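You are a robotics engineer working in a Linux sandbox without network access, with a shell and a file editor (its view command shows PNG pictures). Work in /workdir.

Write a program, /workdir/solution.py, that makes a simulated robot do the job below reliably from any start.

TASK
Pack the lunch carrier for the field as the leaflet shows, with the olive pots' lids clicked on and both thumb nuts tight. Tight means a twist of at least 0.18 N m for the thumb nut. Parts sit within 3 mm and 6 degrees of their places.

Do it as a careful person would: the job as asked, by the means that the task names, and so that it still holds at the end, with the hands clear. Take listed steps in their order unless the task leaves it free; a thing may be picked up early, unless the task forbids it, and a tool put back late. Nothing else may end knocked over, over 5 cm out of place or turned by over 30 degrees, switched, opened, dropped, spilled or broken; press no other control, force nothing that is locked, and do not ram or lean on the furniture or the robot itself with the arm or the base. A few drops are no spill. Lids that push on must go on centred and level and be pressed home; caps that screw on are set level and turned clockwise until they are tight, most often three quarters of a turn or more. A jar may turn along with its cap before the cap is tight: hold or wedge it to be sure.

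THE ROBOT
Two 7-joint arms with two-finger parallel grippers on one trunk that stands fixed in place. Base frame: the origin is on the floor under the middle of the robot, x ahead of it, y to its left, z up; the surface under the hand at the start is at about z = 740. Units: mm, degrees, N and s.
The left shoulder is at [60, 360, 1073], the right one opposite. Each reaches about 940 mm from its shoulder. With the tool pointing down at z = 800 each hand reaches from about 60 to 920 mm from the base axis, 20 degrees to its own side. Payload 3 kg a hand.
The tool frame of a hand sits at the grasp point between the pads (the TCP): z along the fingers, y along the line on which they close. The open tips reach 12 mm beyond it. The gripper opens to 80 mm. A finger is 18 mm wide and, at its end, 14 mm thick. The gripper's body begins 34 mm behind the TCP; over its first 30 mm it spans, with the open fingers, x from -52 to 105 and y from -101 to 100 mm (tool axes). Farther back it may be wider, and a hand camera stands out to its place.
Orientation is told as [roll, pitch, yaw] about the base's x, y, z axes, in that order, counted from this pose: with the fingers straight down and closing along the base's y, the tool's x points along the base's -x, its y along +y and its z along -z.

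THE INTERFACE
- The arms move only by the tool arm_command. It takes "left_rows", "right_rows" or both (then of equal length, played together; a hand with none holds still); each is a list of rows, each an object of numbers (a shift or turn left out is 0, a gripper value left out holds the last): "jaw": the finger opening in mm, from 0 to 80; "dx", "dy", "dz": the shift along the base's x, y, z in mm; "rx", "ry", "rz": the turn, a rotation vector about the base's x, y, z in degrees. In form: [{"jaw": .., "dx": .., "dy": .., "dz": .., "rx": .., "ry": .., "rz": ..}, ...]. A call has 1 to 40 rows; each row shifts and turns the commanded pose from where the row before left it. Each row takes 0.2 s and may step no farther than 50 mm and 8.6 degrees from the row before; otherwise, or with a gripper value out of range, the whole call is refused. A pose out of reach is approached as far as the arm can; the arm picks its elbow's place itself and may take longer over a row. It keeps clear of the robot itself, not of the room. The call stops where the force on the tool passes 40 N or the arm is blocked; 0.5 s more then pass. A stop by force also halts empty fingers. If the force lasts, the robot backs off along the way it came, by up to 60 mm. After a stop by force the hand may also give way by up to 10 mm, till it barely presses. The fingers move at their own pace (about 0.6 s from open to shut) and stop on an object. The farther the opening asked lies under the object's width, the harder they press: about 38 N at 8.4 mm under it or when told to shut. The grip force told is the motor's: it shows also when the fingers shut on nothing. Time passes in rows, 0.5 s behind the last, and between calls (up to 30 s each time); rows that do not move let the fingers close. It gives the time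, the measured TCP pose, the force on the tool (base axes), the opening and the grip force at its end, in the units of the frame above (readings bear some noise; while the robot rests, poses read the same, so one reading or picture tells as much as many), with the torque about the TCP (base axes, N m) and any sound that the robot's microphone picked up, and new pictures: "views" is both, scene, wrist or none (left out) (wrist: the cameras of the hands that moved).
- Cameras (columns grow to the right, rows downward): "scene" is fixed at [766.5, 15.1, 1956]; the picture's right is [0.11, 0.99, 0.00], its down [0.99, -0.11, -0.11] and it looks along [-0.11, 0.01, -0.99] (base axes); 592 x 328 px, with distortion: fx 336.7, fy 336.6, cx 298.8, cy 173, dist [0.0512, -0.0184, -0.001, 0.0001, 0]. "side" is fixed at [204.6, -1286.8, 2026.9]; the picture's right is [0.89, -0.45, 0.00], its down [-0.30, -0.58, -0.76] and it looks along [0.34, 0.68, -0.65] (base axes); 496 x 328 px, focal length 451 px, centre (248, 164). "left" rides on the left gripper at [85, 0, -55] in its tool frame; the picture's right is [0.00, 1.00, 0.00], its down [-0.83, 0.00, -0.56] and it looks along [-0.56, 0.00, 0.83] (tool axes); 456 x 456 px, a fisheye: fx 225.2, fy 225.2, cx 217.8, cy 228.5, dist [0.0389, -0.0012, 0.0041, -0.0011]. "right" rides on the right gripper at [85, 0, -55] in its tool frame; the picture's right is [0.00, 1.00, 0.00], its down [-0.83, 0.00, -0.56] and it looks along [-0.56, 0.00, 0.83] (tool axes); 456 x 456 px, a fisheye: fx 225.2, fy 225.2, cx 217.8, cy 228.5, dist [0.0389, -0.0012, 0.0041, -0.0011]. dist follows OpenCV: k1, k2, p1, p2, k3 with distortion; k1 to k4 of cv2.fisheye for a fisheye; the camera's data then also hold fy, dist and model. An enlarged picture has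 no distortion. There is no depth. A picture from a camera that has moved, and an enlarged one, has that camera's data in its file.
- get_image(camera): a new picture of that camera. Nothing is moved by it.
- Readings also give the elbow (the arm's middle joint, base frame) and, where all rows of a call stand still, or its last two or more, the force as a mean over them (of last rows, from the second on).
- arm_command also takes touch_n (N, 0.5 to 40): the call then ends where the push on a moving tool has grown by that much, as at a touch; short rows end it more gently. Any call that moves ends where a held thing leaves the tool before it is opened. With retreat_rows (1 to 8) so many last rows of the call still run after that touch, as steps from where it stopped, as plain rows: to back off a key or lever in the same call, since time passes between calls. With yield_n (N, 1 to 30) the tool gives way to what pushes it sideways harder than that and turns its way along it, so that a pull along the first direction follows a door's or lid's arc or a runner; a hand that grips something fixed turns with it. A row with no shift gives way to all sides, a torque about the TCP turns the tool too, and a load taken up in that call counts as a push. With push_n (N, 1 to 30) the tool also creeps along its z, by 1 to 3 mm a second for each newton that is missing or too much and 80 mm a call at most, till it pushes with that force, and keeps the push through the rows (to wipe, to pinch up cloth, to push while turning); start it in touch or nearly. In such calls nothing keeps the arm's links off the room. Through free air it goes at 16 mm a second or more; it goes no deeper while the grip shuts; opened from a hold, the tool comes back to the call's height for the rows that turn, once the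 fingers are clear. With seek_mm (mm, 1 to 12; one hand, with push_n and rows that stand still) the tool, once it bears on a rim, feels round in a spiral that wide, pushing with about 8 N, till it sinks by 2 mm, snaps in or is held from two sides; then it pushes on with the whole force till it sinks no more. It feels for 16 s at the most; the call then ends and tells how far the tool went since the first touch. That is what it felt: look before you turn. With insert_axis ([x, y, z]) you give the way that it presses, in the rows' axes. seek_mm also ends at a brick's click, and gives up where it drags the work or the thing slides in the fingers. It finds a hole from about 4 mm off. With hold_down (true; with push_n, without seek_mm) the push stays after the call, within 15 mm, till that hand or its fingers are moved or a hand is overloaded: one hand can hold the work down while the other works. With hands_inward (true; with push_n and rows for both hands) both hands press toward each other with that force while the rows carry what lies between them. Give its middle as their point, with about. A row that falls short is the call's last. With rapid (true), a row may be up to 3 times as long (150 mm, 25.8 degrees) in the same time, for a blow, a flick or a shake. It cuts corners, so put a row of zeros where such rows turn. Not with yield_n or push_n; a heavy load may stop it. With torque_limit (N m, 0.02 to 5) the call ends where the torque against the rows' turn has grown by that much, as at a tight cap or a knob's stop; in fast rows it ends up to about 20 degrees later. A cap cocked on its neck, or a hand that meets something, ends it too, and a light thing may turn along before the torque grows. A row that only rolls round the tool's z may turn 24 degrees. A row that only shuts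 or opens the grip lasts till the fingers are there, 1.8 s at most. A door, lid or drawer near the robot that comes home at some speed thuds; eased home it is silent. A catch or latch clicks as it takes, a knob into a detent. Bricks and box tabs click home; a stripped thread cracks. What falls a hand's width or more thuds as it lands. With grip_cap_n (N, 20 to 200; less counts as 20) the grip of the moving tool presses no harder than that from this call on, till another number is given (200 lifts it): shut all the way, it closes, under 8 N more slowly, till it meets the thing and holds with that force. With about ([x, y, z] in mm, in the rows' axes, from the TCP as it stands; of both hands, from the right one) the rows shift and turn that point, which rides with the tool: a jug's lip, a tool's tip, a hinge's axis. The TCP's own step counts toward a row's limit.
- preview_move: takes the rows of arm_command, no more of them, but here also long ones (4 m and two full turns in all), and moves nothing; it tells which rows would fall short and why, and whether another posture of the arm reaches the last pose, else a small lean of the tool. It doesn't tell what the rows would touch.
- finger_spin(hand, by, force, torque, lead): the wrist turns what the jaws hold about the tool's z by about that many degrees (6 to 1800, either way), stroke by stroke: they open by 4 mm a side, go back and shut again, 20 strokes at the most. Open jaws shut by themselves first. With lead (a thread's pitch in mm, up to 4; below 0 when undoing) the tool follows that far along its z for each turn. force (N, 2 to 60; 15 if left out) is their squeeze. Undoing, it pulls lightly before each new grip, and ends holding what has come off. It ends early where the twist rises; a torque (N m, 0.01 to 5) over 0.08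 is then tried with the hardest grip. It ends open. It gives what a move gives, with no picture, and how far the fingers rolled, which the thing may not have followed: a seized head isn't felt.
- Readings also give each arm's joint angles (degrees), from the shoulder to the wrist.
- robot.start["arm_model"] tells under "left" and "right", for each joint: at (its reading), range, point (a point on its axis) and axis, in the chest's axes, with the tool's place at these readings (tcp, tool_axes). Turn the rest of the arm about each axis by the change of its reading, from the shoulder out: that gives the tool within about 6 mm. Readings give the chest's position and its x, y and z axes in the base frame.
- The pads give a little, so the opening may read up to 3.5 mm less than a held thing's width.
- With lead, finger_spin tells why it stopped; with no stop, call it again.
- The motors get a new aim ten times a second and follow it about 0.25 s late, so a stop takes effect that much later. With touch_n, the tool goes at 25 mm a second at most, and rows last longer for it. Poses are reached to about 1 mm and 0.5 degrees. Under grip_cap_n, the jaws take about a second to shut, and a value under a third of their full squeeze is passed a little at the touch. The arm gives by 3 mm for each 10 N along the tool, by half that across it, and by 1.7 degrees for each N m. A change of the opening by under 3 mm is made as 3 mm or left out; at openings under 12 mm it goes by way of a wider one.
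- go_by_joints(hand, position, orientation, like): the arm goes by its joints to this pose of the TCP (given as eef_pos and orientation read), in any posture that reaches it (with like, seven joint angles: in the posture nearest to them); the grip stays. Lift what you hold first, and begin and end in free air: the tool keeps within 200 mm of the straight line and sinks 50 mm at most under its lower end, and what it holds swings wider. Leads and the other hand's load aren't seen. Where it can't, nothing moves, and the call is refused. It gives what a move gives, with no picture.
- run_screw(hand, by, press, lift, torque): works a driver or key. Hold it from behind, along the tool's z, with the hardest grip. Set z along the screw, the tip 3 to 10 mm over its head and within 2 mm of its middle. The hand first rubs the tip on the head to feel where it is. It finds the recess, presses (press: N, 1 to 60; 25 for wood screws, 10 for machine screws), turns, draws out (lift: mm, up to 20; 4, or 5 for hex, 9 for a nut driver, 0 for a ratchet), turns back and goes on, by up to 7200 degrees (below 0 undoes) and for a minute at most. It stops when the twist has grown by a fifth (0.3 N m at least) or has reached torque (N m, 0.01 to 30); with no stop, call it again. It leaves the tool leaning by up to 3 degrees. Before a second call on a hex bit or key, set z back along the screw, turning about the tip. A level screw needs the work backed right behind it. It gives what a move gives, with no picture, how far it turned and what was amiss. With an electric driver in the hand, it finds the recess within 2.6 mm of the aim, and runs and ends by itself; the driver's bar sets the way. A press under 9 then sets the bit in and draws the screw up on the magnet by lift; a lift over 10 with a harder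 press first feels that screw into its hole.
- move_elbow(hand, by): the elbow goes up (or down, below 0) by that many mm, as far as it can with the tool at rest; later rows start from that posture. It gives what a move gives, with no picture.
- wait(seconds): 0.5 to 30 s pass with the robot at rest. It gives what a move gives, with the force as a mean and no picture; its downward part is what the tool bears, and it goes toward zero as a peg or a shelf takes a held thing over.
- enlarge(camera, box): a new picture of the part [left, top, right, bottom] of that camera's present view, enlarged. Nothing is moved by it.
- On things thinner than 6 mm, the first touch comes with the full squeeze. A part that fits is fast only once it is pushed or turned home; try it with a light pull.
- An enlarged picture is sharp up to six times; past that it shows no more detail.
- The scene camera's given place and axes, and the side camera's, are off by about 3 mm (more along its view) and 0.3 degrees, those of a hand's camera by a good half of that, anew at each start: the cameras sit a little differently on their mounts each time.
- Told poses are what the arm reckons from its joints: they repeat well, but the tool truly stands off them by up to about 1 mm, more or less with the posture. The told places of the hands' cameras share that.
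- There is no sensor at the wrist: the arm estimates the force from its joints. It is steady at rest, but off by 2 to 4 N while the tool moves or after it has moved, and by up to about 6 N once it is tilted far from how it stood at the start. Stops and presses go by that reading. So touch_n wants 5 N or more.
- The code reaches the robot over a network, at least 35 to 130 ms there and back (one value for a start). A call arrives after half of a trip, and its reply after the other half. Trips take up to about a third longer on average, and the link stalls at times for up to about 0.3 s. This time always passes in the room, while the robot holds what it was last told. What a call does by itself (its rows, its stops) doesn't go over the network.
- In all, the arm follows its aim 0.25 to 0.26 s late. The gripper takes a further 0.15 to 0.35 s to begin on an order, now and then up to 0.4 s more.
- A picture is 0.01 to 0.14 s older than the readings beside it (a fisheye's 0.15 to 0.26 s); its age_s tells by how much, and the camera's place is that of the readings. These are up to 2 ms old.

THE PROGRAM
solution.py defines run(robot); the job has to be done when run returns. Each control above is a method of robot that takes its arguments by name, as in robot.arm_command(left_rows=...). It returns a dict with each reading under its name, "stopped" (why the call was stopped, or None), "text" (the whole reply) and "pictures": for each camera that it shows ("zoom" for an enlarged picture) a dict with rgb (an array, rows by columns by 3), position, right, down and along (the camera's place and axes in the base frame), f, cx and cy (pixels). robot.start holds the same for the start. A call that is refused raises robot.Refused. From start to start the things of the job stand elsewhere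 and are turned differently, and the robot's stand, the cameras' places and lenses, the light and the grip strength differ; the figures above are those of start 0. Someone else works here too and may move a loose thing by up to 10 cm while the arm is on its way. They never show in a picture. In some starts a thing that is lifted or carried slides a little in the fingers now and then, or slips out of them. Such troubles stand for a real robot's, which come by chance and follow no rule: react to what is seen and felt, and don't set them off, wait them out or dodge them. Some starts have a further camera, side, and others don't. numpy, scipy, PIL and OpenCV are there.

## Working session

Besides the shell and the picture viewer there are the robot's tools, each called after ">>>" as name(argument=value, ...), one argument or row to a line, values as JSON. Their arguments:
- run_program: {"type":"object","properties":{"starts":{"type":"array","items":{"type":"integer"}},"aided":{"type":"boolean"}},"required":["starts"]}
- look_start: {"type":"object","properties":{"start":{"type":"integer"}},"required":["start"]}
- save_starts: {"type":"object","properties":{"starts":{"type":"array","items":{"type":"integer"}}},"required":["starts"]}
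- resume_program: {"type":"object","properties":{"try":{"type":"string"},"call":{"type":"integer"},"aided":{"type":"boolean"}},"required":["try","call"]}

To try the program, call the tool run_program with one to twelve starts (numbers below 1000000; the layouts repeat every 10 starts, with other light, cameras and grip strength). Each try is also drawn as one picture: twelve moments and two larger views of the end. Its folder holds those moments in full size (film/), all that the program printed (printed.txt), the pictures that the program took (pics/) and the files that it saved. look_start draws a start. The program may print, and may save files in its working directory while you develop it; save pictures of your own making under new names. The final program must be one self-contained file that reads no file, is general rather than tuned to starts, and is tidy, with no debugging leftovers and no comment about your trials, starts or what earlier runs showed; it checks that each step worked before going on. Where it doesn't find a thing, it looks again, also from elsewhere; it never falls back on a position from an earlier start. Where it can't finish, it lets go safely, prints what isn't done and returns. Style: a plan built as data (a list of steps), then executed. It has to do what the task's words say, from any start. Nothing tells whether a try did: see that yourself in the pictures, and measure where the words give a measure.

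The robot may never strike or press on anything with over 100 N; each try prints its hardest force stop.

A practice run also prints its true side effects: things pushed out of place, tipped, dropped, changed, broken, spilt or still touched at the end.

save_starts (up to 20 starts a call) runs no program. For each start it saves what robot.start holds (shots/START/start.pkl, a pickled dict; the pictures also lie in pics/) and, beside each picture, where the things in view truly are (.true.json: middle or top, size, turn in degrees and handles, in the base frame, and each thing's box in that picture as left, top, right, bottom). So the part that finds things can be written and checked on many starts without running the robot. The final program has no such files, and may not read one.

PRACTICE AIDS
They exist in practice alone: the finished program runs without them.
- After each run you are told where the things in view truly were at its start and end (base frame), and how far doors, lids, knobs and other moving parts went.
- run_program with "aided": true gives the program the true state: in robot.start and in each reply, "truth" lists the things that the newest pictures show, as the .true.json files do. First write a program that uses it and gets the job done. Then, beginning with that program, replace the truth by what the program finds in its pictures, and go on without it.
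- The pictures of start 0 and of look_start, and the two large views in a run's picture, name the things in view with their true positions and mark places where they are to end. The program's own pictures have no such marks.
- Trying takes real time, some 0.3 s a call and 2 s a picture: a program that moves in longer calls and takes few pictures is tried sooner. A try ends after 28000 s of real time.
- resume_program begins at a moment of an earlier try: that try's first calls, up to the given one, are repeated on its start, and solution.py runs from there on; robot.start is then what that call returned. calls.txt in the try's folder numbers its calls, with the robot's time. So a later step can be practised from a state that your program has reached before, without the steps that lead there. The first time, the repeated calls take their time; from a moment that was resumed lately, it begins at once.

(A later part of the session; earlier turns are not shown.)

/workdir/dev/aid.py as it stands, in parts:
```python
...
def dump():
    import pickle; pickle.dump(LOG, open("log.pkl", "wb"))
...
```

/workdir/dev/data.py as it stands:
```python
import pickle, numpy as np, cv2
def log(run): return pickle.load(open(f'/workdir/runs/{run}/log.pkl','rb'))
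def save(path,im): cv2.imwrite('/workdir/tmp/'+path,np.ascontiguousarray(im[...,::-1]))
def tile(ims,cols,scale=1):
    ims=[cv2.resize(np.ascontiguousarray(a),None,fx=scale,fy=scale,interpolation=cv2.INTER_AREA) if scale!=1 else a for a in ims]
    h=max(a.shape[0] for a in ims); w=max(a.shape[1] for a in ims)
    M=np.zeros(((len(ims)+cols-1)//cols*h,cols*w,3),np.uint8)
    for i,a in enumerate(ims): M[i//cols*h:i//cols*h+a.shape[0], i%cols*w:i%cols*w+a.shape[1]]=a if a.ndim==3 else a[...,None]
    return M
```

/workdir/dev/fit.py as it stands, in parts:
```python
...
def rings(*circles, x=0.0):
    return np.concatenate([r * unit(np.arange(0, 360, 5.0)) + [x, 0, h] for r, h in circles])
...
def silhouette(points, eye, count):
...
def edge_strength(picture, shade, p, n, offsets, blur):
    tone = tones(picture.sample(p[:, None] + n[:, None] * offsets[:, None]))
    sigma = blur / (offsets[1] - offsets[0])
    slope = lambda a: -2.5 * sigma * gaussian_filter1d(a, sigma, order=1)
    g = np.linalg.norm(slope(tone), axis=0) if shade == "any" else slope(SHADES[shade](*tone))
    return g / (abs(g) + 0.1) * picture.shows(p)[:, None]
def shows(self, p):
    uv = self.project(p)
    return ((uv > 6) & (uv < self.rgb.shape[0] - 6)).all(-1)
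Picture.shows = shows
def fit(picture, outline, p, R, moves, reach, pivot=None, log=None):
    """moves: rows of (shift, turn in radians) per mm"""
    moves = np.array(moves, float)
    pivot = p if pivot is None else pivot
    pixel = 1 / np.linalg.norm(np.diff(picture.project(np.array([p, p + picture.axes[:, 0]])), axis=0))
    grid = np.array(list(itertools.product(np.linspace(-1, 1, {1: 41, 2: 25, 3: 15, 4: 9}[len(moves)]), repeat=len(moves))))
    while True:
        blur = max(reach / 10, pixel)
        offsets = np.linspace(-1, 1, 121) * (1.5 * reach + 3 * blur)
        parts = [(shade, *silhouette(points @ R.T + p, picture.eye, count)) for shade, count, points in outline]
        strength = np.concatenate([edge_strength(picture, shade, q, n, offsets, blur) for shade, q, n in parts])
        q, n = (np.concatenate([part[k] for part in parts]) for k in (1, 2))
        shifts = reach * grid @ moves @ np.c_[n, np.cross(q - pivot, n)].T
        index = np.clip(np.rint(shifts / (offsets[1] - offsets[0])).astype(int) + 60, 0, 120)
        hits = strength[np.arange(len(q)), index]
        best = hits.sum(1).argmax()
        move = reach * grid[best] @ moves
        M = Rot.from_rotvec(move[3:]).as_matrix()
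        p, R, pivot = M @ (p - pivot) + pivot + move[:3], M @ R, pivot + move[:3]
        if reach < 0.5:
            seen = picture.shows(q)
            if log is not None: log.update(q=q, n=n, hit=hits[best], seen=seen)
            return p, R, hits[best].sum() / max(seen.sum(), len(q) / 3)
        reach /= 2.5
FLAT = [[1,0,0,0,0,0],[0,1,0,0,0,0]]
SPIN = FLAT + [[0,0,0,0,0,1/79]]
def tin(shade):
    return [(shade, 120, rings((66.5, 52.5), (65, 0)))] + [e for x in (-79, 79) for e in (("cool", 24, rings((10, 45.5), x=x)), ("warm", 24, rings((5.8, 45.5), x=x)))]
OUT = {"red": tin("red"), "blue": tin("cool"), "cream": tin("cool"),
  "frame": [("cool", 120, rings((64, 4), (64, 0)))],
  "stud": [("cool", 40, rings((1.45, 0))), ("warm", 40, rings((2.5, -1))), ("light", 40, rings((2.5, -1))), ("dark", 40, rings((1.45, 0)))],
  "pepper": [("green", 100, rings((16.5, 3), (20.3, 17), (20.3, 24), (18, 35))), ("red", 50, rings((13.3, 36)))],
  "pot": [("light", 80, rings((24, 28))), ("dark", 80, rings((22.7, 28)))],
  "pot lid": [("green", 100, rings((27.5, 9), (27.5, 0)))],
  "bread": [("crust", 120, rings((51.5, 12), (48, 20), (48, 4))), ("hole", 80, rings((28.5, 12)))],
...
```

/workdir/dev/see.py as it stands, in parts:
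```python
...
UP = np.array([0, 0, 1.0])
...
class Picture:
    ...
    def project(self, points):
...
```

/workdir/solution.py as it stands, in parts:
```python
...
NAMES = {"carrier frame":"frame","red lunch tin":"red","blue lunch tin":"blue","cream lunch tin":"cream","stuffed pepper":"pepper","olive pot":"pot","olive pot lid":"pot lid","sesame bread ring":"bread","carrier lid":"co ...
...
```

View /workdir/tmp/a.png

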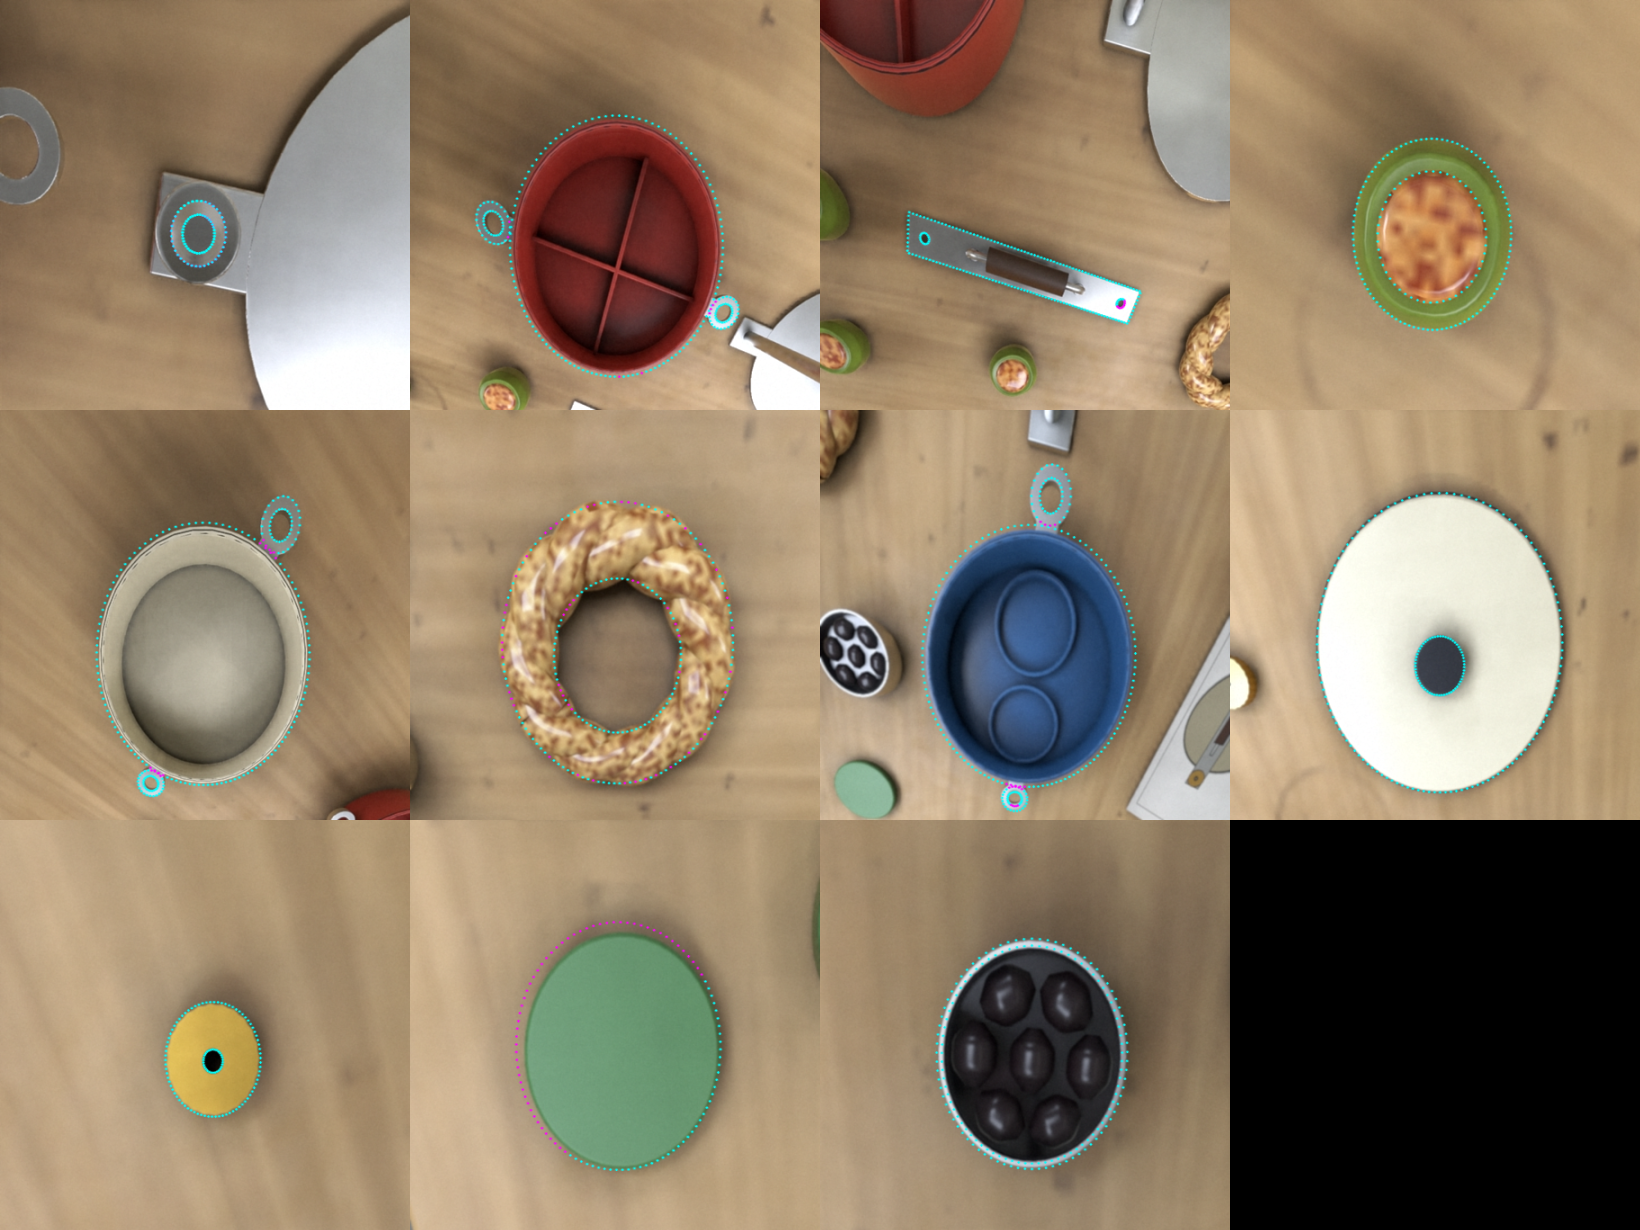

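```bash
cd /workdir && python3 - <<'E'
s=open('dev/fit.py').read()
a=s.index('def fit('); b=s.index('FLAT =')
s=s[:a]+'''def fit(picture, outline, p, R, moves, reach, pivot=None, log=None):
    """moves: rows of (shift, turn in radians) per mm"""
    moves = np.array(moves, float)
    pivot = p if pivot is None else pivot
    pixel = 1 / np.linalg.norm(np.diff(picture.project(np.array([p, p + picture.axes[:, 0]])), axis=0))
    steps = np.linspace(-1, 1, int(4000 ** (1 / len(moves))) | 1)
    grid = np.array(list(itertools.product(steps, repeat=len(moves))))
    for span in (reach, reach / 3, 0, 0, 0):
        blur = max(0.6 * span * (steps[1] - steps[0]), pixel)
        offsets = np.linspace(-1, 1, 121) * (1.5 * span + max(1.2, 3 * blur))
        parts = [(shade, *silhouette(points @ R.T + p, picture.eye, count)) for shade, count, points in outline]
        strength = np.concatenate([edge_strength(picture, shade, q, n, offsets, blur) for shade, q, n in parts])
        q, n = (np.concatenate([part[k] for part in parts]) for k in (1, 2))
        lever = moves @ np.c_[n, np.cross(q - pivot, n)].T
        if span:
            index = np.rint(span * grid @ lever / (offsets[1] - offsets[0])).astype(int) + 60
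            move = span * grid[strength[np.arange(len(q)), index.clip(0, 120)].sum(1).argmax()] @ moves
        else:
            miss = offsets[strength.argmax(1)]
            weight = strength.max(1).clip(0) / (1 + (miss / offsets[-1]) ** 2) * (abs(miss) < offsets[-1])
            move = np.linalg.solve(lever * weight ** 2 @ lever.T + 0.3 * np.eye(len(moves)), lever @ (weight ** 2 * miss)) @ moves
        M = Rot.from_rotvec(move[3:]).as_matrix()
        p, R, pivot = M @ (p - pivot) + pivot + move[:3], M @ R, pivot + move[:3]
    seen = picture.shows(q)
    if log is not None: log.update(q=q, n=n, hit=weight, seen=seen, miss=miss)
    return p, R, weight.sum() / max(seen.sum(), len(q) / 3)
'''+s[b:]
s=s.replace('rings((66.5, 52.5), (65, 0))','rings((65.2, 53), (64, 0))').replace('rings((10, 45.5)','rings((10.8, 45.5)').replace('rings((5.8, 45.5)','rings((5.4, 45.5)')
s=s.replace('rings((27.5, 9), (27.5, 0))','rings((26.7, 9.5), (26.7, 0))')
s=s.replace('("cool", 40, rings((1.45, 0))), ("warm", 40, rings((2.5, -1))), ','')
open('dev/fit.py','w').write(s)
E
python3 tmp/v.py
cat > tmp/c.py <<'E'
import sys,time; sys.path.insert(0,'/workdir/dev')
from data import *; from fit import *
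from scipy.optimize import least_squares
M={}
def calibrate(views, p0):
    # views: (data, uv)
    def res(x):
        out=[]
        for d,uv in views:
            P=Picture(d,x[:6]); out+=list((P.project(x[6:])-uv)/d['f']*np.linalg.norm(x[6:]-P.eye)/0.2)
        return np.r_[out,x[:3]/1.5,x[3:6]/0.25]
    return least_squares(res,np.r_[np.zeros(6),p0],loss='soft_l1')
for n in range(10):
    L=log(f'018_start{n}')
    for side in ('left','right'):
        E=[e for e in L if e['tag']=='cal' and e['side']==side]; k=E[0]['kind']; h=30 if k=='pepper' else 9.5
        mount=np.zeros(6); c=E[0]['p']; 
        for it in range(2):
            V=[]
            for e in E:
                P=Picture(e['pic'],mount); p,R,s=fit(P,OUT[k],c,np.eye(3),FLAT,8)
                if s>0.3: V.append((e['pic'],P.project(p+h*UP)))
            if len(V)<4: break
            r=calibrate(V,c+h*UP); mount=r.x[:6]; c=r.x[6:]-h*UP
        M[n,side]=mount
        print(n,side,len(V),mount,c-E[0]['p'],'rms %.2f'%(0.2*np.sqrt(np.mean(r.fun[:-6]**2))))
pickle.dump(M,open('/workdir/tmp/mounts.pkl','wb'))
E
python3 tmp/c.py
```

```text
9.570549964904785
frame    err 4.7 yaw 0.0 score 0.41-0.71 spread [0.04 0.12] [[0.25, 0.68]]
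stud     err 4.2 yaw 0.0 score 0.43-0.77 spread [6.49 8.79] [[0.0, 0.75], [0.05, 0.66]]
red      err 4.7 yaw 0.5 score 0.68-0.78 spread [0.04 0.13] [[-0.35, 0.79], [0.13, 0.75], [-0.02, 0.78], [0.13, 0.71], [-0.07, 0.75]]
handle   err 3.6 yaw 0.5 score 0.69-0.77 spread [0.04 2.12] [[0.03, 0.76], [-0.5, 0.73], [-0.4, 0.65]]
pepper   err 3.9 yaw 0.0 score 0.50-0.63 spread [0.01 0.62] [[0.18, 0.54], [0.28, 0.79]]
cream    err 4.1 yaw 0.6 score 0.42-0.73 spread [0.06 0.28] [[0.03, 0.64], [0.1, 0.68], [0.0, 0.75], [0.13, 0.69], [0.03, 0.78]]
bread    err 4.3 yaw 0.0 score 0.51-0.54 spread [0.33 0.47] [[0.18, 0.33], [-0.5, 0.61]]
blue     err 3.5 yaw 0.4 score 0.68-0.80 spread [0.09 0.1 ] [[-0.35, 0.87], [-0.5, 0.62], [0.03, 0.78], [-0.4, 0.56], [-0.2, 0.74]]
cover    err 3.7 yaw 0.0 score 0.73-0.88 spread [0.01 0.03] [[-0.25, 0.9], [0.4, 0.88]]
nut      err 3.7 yaw 0.0 score 0.74-0.79 spread [0. 0.] [[-0.25, 0.74], [-0.05, 0.96]]
pot lid  err 4.2 yaw 0.0 score 0.70-0.78 spread [0. 0.] [[-0.17, 0.78]]
pot      err 4.0 yaw 0.0 score 0.75-0.89 spread [0.01 0.02] [[-0.25, 0.86], [-0.3, 0.94]]
0 left 0 [ 0.34  0.05  2.05 -0.14 -0.19  0.02] [-0.14 -0.5  29.65] rms 0.26
0 right 0 [ 1.06 -0.33 -0.55 -0.2  -0.15  0.01] [  0.35   0.64 104.93] rms 0.20
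1 left 8 [ 0.3   0.04 -0.46  0.31  0.03 -0.03] [-1.17  0.37 28.55] rms 0.27
1 right 6 [ 0.68 -0.82 -0.21 -0.02  0.12  0.12] [ -0.04   0.94 124.88] rms 0.22
2 left 5 [ 0.28 -1.52 -1.86  0.03 -0.19  0.37] [ -0.7   -0.16 113.34] rms 0.23
2 right 3 [ 1.99  0.72 -1.44 -0.13 -0.15  0.12] [ -0.01  -0.4  -16.2 ] rms 0.09
3 left 8 [ 0.91  1.04 -0.49  0.16 -0.01 -0.06] [-0.63  0.55 -6.44] rms 0.22
3 right 0 [ 0.21 -0.8  -2.72 -0.15 -0.33 -0.  ] [-0.26  0.77 51.25] rms 0.23
4 left 8 [ 0.39 -0.51 -0.52  0.42  0.01 -0.05] [ 0.01  0.31 95.88] rms 0.23
4 right 3 [ 2.98 -0.11  0.04  0.02  0.13 -0.03] [  0.81   0.96 -17.41] rms 0.13
5 left 8 [-0.07 -0.97  0.76 -0.12 -0.05  0.05] [-0.35 -0.23 96.46] rms 0.26
5 right 8 [ 0.74 -0.37 -1.74  0.2   0.26 -0.1 ] [-0.43  0.06 30.93] rms 0.23
6 left 8 [ 0.89 -1.71  0.18 -0.15  0.09 -0.12] [  0.49   0.82 -10.09] rms 0.09
6 right 0 [ 0.01 -0.9  -3.04  0.27 -0.    0.11] [ 0.06  0.25 57.52] rms 0.22
7 left 0 [ 0.13 -0.99  2.45 -0.28  0.28 -0.31] [-0.01 -0.53 79.08] rms 0.48
7 right 0 [ 1.01 -0.91 -0.25  0.    0.13 -0.02] [ 0.19  1.23 34.09] rms 0.17
8 left 6 [ 0.53 -0.09 -1.15 -0.13 -0.11 -0.05] [  0.06   0.2  101.98] rms 0.92
8 right 0 [ 0.16  0.03  1.21 -0.05 -0.21 -0.05] [-0.04 -0.54 32.7 ] rms 0.12
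9 left 3 [0. 0. 0. 0. 0. 0.] [0. 0. 0.] rms 0.12
9 right 0 [ 0.93  0.56 -3.52 -0.03  0.16 -0.05] [-0.4   1.28 36.58] rms 0.27
```

```bash
cd /workdir && cat > tmp/v2.py <<'E'
import sys,time; sys.path.insert(0,'/workdir/dev')
from data import *; from fit import *
rng=np.random.default_rng(0); ims=[]
for name,O in (('two',OUT['stud']),('three',OUT['stud']+[("cool",30,rings((1.45,0)))]),('sh',OUT['stud']+[("dark",40,rings((4.2,-12)))])):
  sc=[];bad=0
  for n in range(10):
    for e in log(f'018_start{n}'):
        if e['tag']!='stud': continue
        P=Picture(e['pic']); out=[]
        for _ in range(4):
            lg={}
            p,R,s=fit(P,O,e['p']+np.r_[rng.uniform(-5,5,2),0],np.eye(3),FLAT,12,log=lg); out.append([*(p-e['p'])[:2],s])
        out=np.array(out); sc.append(out[:,2].min())
        if np.ptp(out[:,:2],axis=0).max()>0.3: bad+=1; print(name,n,out.round(2).tolist())
  print(name,bad,np.sort(sc)[:5])
for n in range(10):
    T=log(f'018_start{n}')[0]['things']
    g=lambda k:[(o['centre'][:2],o['yaw']) for o in T if NAMES.get(o['name'])==k]
    print(n,'frame',g('frame')[0][0],'bread',g('bread')[0][0],'handle',g('handle')[0],'red',g('red')[0][0],'blue',g('blue')[0][0],'pep',min(g('pepper'),key=lambda q:np.hypot(q[0][0]-772,q[0][1]))[0],'pot',min(g('pot'),key=lambda q:np.hypot(q[0][0]-772,q[0][1]))[0])
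E
python3 tmp/v2.py; sed -n '/^def run/,$p' runs/011_start10/solution.py; grep plan runs/01[1-3]_start10/printed.txt; grep -h STOP runs/011_start10/printed.txt | head -3; sed -n '/^def run/,$p' runs/014_start10/solution.py | head -20
```

```text
two 0 [[3.38, 0.59, 0.45], [5.15, -13.29, 0.25], [1.78, -0.22, 0.7], [1.78, -0.22, 0.7]]
two 0 [[-0.95, 4.78, 0.32], [-1.11, 2.48, 0.38], [-1.03, 2.12, 0.44], [1.99, -0.03, 0.71]]
two 1 [[5.08, -0.01, 0.21], [-1.49, -0.41, 0.77], [-1.49, -0.41, 0.77], [-1.49, -0.41, 0.77]]
two 1 [[1.39, -1.33, 0.47], [6.42, -3.83, 0.26], [0.26, 2.81, 0.47], [1.38, -1.28, 0.47]]
two 2 [[-3.42, 0.08, 0.77], [-3.43, 0.08, 0.77], [0.12, -5.15, 0.33], [-1.97, 1.7, 0.45]]
two 2 [[0.42, -2.15, 0.39], [-3.33, -0.76, 0.78], [-2.55, 2.53, 0.47], [-3.32, -0.76, 0.78]]
two 3 [[-5.27, 4.3, 0.43], [2.98, -1.19, 0.48], [6.66, 4.99, 0.3], [-2.18, -4.68, 0.37]]
two 3 [[-0.08, 0.59, 0.74], [8.96, -7.08, 0.23], [1.64, 3.73, 0.43], [5.28, 3.58, 0.3]]
two 4 [[-2.73, 0.1, 0.73], [-2.0, 5.94, 0.29], [-1.97, -3.57, 0.28], [1.23, -4.63, 0.28]]
two 4 [[-1.78, 3.59, 0.44], [1.12, -1.85, 0.36], [1.31, 5.44, 0.29], [-2.1, 5.84, 0.3]]
two 5 [[0.12, -0.02, 0.75], [-1.85, 0.59, 0.5], [0.12, -0.02, 0.75], [0.12, -0.02, 0.75]]
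two 5 [[-1.25, 1.27, 0.51], [6.78, -3.17, 0.33], [0.05, -0.47, 0.77], [5.35, -8.47, 0.28]]
two 6 [[-2.04, 6.3, 0.35], [6.53, 1.92, 0.29], [-0.58, 1.13, 0.76], [1.86, 3.85, 0.46]]
two 6 [[-0.58, 0.87, 0.77], [-0.58, 0.87, 0.77], [6.78, -2.55, 0.32], [1.87, 1.89, 0.5]]
two 7 [[2.21, -5.58, 0.35], [3.1, 0.36, 0.7], [2.71, -2.2, 0.48], [1.6, -5.58, 0.35]]
two 7 [[-0.8, -0.12, 0.52], [2.86, 0.62, 0.71], [-0.89, -0.95, 0.47], [2.79, -2.91, 0.48]]
two 8 [[6.94, 3.02, 0.22], [-0.09, -0.15, 0.74], [3.53, 0.5, 0.44], [-0.09, -0.15, 0.74]]
two 8 [[0.25, 0.26, 0.76], [7.3, -2.41, 0.24], [0.26, 0.26, 0.76], [0.26, 0.26, 0.76]]
two 9 [[2.04, -3.2, 0.36], [-5.82, 3.14, 0.34], [0.08, -0.12, 0.66], [-5.78, -1.75, 0.35]]
two 9 [[-2.37, -1.61, 0.51], [-0.39, -0.29, 0.72], [4.21, -3.83, 0.43], [4.21, -3.78, 0.43]]
two 20 [0.21 0.22 0.23 0.24 0.25]
three 0 [[1.78, -0.21, 0.64], [-0.47, 4.75, 0.3], [1.78, -0.21, 0.64], [1.78, -0.21, 0.64]]
three 0 [[2.0, -0.03, 0.64], [-0.86, 2.12, 0.5], [-0.7, -2.96, 0.42], [2.96, 3.32, 0.36]]
three 1 [[0.57, 4.84, 0.37], [5.09, -0.43, 0.18], [4.31, 8.87, 0.23], [-1.49, -0.4, 0.67]]
three 1 [[0.6, -3.03, 0.35], [-2.27, -0.71, 0.66], [-3.7, 0.67, 0.38], [-2.27, -0.71, 0.66]]
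three 2 [[-2.85, -2.26, 0.4], [5.32, 7.85, 0.24], [-3.43, 0.08, 0.66], [0.74, 0.52, 0.35]]
three 2 [[-2.46, -0.11, 0.39], [0.48, -2.11, 0.34], [0.39, 1.61, 0.41], [-0.63, -18.38, 0.1]]
three 3 [[-0.02, 0.76, 0.63], [-0.03, 0.76, 0.62], [-1.57, -1.28, 0.43], [1.53, 2.54, 0.4]]
three 3 [[2.97, -1.04, 0.42], [1.7, 2.14, 0.42], [-0.08, 0.59, 0.64], [-0.08, 0.59, 0.64]]
three 4 [[1.21, -1.35, 0.38], [-2.73, 0.09, 0.64], [1.22, -1.33, 0.38], [1.22, -1.33, 0.38]]
three 4 [[-2.37, -0.01, 0.63], [-2.38, -0.01, 0.64], [-2.12, 3.54, 0.44], [2.61, 2.45, 0.45]]
three 5 [[-4.06, -7.21, 0.24], [3.58, -0.89, 0.5], [0.11, -0.01, 0.66], [3.32, 3.04, 0.44]]
three 5 [[2.69, 1.78, 0.53], [0.04, -0.47, 0.67], [-1.94, 2.28, 0.51], [0.04, -0.47, 0.67]]
three 6 [[-0.58, 1.13, 0.64], [-0.58, 1.14, 0.65], [1.76, -1.79, 0.46], [1.9, -1.63, 0.47]]
three 6 [[-0.58, 0.87, 0.66], [2.18, 1.77, 0.44], [-0.58, 0.87, 0.66], [-0.58, 0.87, 0.66]]
three 7 [[3.87, 4.14, 0.37], [3.1, 0.37, 0.62], [3.1, 0.37, 0.62], [16.32, -4.65, 0.05]]
three 7 [[2.87, 0.62, 0.64], [2.87, 0.63, 0.64], [2.87, 0.63, 0.64], [-1.13, 5.1, 0.34]]
three 8 [[3.23, -2.09, 0.46], [-0.09, -0.15, 0.65], [-0.09, -0.15, 0.65], [-0.09, -0.15, 0.65]]
three 8 [[0.81, -0.43, 0.37], [0.25, 0.26, 0.66], [0.25, 0.26, 0.66], [-0.35, -5.62, 0.19]]
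three 9 [[0.07, -0.11, 0.6], [1.49, 3.5, 0.37], [0.08, -0.11, 0.59], [0.07, -0.12, 0.6]]
three 9 [[-0.39, -0.28, 0.64], [4.15, -3.77, 0.41], [-0.39, -0.28, 0.64], [-3.15, 5.24, 0.33]]
three 20 [0.05 0.1  0.18 0.19 0.24]
sh 0 [[1.82, -0.23, 0.7], [1.81, -0.23, 0.69], [1.81, -0.23, 0.69], [-6.65, 2.59, 0.21]]
sh 1 [[-1.46, -0.43, 0.74], [-1.46, -0.43, 0.75], [-1.46, -0.43, 0.75], [-3.84, -3.21, 0.31]]
sh 1 [[-2.3, -0.76, 0.75], [-2.3, -0.76, 0.75], [-2.67, 2.27, 0.5], [6.92, -1.98, 0.24]]
sh 2 [[0.3, 2.3, 0.35], [-3.44, 0.05, 0.74], [-1.25, 1.08, 0.42], [-3.44, 0.05, 0.74]]
sh 2 [[-3.33, -1.83, 0.46], [0.17, -2.27, 0.41], [-3.34, -0.78, 0.76], [-3.34, -0.78, 0.75]]
sh 3 [[-2.18, 1.25, 0.46], [-0.05, 0.58, 0.72], [-5.65, -1.74, 0.31], [6.26, -1.76, 0.31]]
sh 4 [[7.85, 2.86, 0.2], [-2.74, 0.08, 0.71], [-1.04, 1.67, 0.41], [2.04, 3.77, 0.33]]
sh 4 [[1.8, 8.83, 0.14], [-2.39, -0.04, 0.71], [-2.39, -0.04, 0.71], [-2.39, -0.04, 0.72]]
sh 6 [[-0.57, 1.11, 0.73], [-0.57, 1.11, 0.73], [-0.57, 1.11, 0.73], [1.46, -1.41, 0.49]]
sh 8 [[0.25, 0.25, 0.74], [0.25, 0.25, 0.74], [1.94, -1.74, 0.43], [0.25, 0.25, 0.74]]
sh 10 [0.14 0.2  0.21 0.24 0.31]
0 frame [810.0, 20.0] bread [639.0, -29.0] handle ([741.0, 219.0], -64.0) red [911.0, 245.0] blue [819.0, -183.0] pep [697.0, 73.0] pot [705.0, -142.0]
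1 frame [792.0, 19.0] bread [646.0, -71.0] handle ([700.0, 140.0], -90.0) red [891.0, 228.0] blue [819.0, -190.0] pep [634.0, 97.0] pot [704.0, -181.0]
2 frame [810.0, 20.0] bread [618.0, -17.0] handle ([710.0, 165.0], -95.0) red [852.0, 233.0] blue [821.0, -187.0] pep [591.0, 97.0] pot [667.0, -187.0]
3 frame [810.0, 20.0] bread [658.0, -61.0] handle ([683.0, 135.0], -95.0) red [816.0, 222.0] blue [819.0, -182.0] pep [610.0, 135.0] pot [697.0, -189.0]
4 frame [811.0, 20.0] bread [654.0, -45.0] handle ([687.0, 176.0], -93.0) red [803.0, 230.0] blue [819.0, -191.0] pep [606.0, 144.0] pot [700.0, -204.0]
5 frame [810.0, 20.0] bread [660.0, -50.0] handle ([700.0, 131.0], -81.0) red [846.0, 258.0] blue [848.0, -185.0] pep [630.0, 137.0] pot [732.0, -204.0]
6 frame [810.0, 20.0] bread [634.0, -65.0] handle ([699.0, 127.0], -78.0) red [823.0, 232.0] blue [851.0, -192.0] pep [601.0, 98.0] pot [700.0, -206.0]
7 frame [810.0, 20.0] bread [617.0, -82.0] handle ([700.0, 151.0], -89.0) red [826.0, 219.0] blue [830.0, -180.0] pep [588.0, 98.0] pot [700.0, -191.0]
8 frame [810.0, 20.0] bread [630.0, -59.0] handle ([707.0, 122.0], -91.0) red [850.0, 239.0] blue [815.0, -180.0] pep [656.0, 118.0] pot [693.0, -177.0]
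9 frame [824.0, 20.0] bread [661.0, -37.0] handle ([694.0, 163.0], -77.0) red [830.0, 220.0] blue [823.0, -191.0] pep [592.0, 106.0] pot [687.0, -193.0]
def run(robot):
    L, R = Arm(robot,"left"), Arm(robot,"right")
    park(L); park(R); T = truth(robot); F = one(T,"frame")
    move_tin(L, T, one(T,"red"), F, 745, np.array([-35.,0,0])); park(L)
    T = truth(robot, ("frame","red")); F = one(T,"frame"); C = one(T,"red")["p"]
    for o, a in zip(every(T,"pepper"), (45, 135, -45, -135)):
        move_round(L, T, o, at(C, 751) + 36.8*unit(F["yaw"]+a), 21, 41, (-10,-5,0,5,10,15), (-4,0,4))
    L.view(at(C,790), 260, attitude(180,30)); L.zoom(at(C,790), 95)
    park(L); T = truth(robot, ("frame","red","pepper")); F = one(T,"frame")
    move_tin(R, T, one(T,"blue"), F, 796); park(R)
    T = truth(robot, ("frame","red","blue"))
runs/011_start10/printed.txt:plan red (67, 172.0, 157.0)
runs/011_start10/printed.txt:plan pepper (-10, 4, np.float64(-25.0), np.float64(-50.0), np.float64(8.0), np.float64(2.2))
runs/011_start10/printed.txt:plan pepper (15, 0, np.float64(-115.0), np.float64(-130.0), np.float64(8.0), np.float64(1.8))
runs/011_start10/printed.txt:plan pepper (15, 0, np.float64(60.0), np.float64(50.0), np.float64(8.0), np.float64(0.9))
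runs/011_start10/printed.txt:plan pepper (0, 0, np.float64(150.0), np.float64(140.0), np.float64(8.0), np.float64(-0.4))
runs/011_start10/printed.txt:plan blue (113, 199.0, 204.0)
runs/012_start10/printed.txt:plan pot [-15.    4.  -80.  -75.    8.    1.3]
runs/012_start10/printed.txt:plan pot [-15.    4.   70.   80.    8.    1.8]
runs/012_start10/printed.txt:plan pot lid [-12.    4.  -70.  -75.    8.    1.4]
runs/012_start10/printed.txt:plan pot lid [-8.   4.  60.  80.   8.   2.8]
runs/013_start10/printed.txt:plan at [  5.    0.  120.    4.7]
runs/013_start10/printed.txt:plan at [-5.   0.  55.   4.8]
runs/013_start10/printed.txt:plan cream (67, 248.0, 159.0)
STOP stopped in row 12 (left hand): the force on the tool changed by as much as was asked; the commanded pose now l
STOP stopped in row 17 (left hand): the force on the tool changed by as much as was asked; the commanded pose now l
STOP stopped in row 17 (left hand): the force on the tool changed by as much as was asked; the commanded pose now l
def run(robot):
    L, R = Arm(robot,"left"), Arm(robot,"right")
    T = truth(robot, ("frame","cream","nut")); F = one(T,"frame"); B = one(T,"bread"); C = one(T,"cream")["p"]
    p0, R0, p1, R1 = plan_round(R, T, B, C + 7*UP, 7, 26, (-10,-5,0,5,10), (0,), 26)
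    R.go(at(p0, 990), R0, jaw=12); R.go(p0 + 30*UP); R.go(p0, step=12, hold=1); R.settle()
    R.jaw(29); R.show("grip"); R.go(at(p0, 990)); R.go(at(p1, 990), R1, hold=3); R.zoom(R.p, 65)
    R.go(p1 + 60*UP, step=25, hold=1); R.settle(); robot.get_image(camera="right")
    R.go(p1 - 3*UP, step=4, touch_n=6); R.show("down"); print("   left over", R.p - p1)
    R.jaw(15); R.go(at(p1, 990)); B["p"] = C + 7*UP
    R.view(at(C,880), 240, attitude(200,30), jaw=80); R.zoom(at(C,880), 95)
    R.go(at(R.aim[0], 1000))
    move_round(R, [t for t in T], one(T,"cover"), C + 50*UP, 12, 25, (-10,-5,0,5,10), (0,))
    R.view(at(C,910), 240, attitude(200,30), jaw=80); R.zoom(at(C,910), 95)
    park(R); T = truth(robot, ("frame","cream","cover","bread")); F = one(T,"frame"); H = one(T,"handle")
    y0 = wrap(H["yaw"]+90, 180) - 90; y1 = wrap(F["yaw"]+90, 180) - 90
    p0 = at(H["p"], 740+34+4); p1 = at(F["p"], 918+34+4)
    L.go(at(p0, 990), attitude(y0), jaw=30); L.go(p0 + 30*UP); L.go(p0, step=12, hold=1); L.settle()
    L.jaw(0, grip_cap_n=200); L.show("grip"); L.go(at(p0, 1000)); L.go(at(p1, 1000), attitude(y1), hold=3, views="wrist")
    L.go(p1 + 17*UP, step=10, hold=3); L.settle(); robot.get_image(camera="left"); L.zoom(at(F["p"], 930) - 79*unit(y1), 22)
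    for k in range(9):
```

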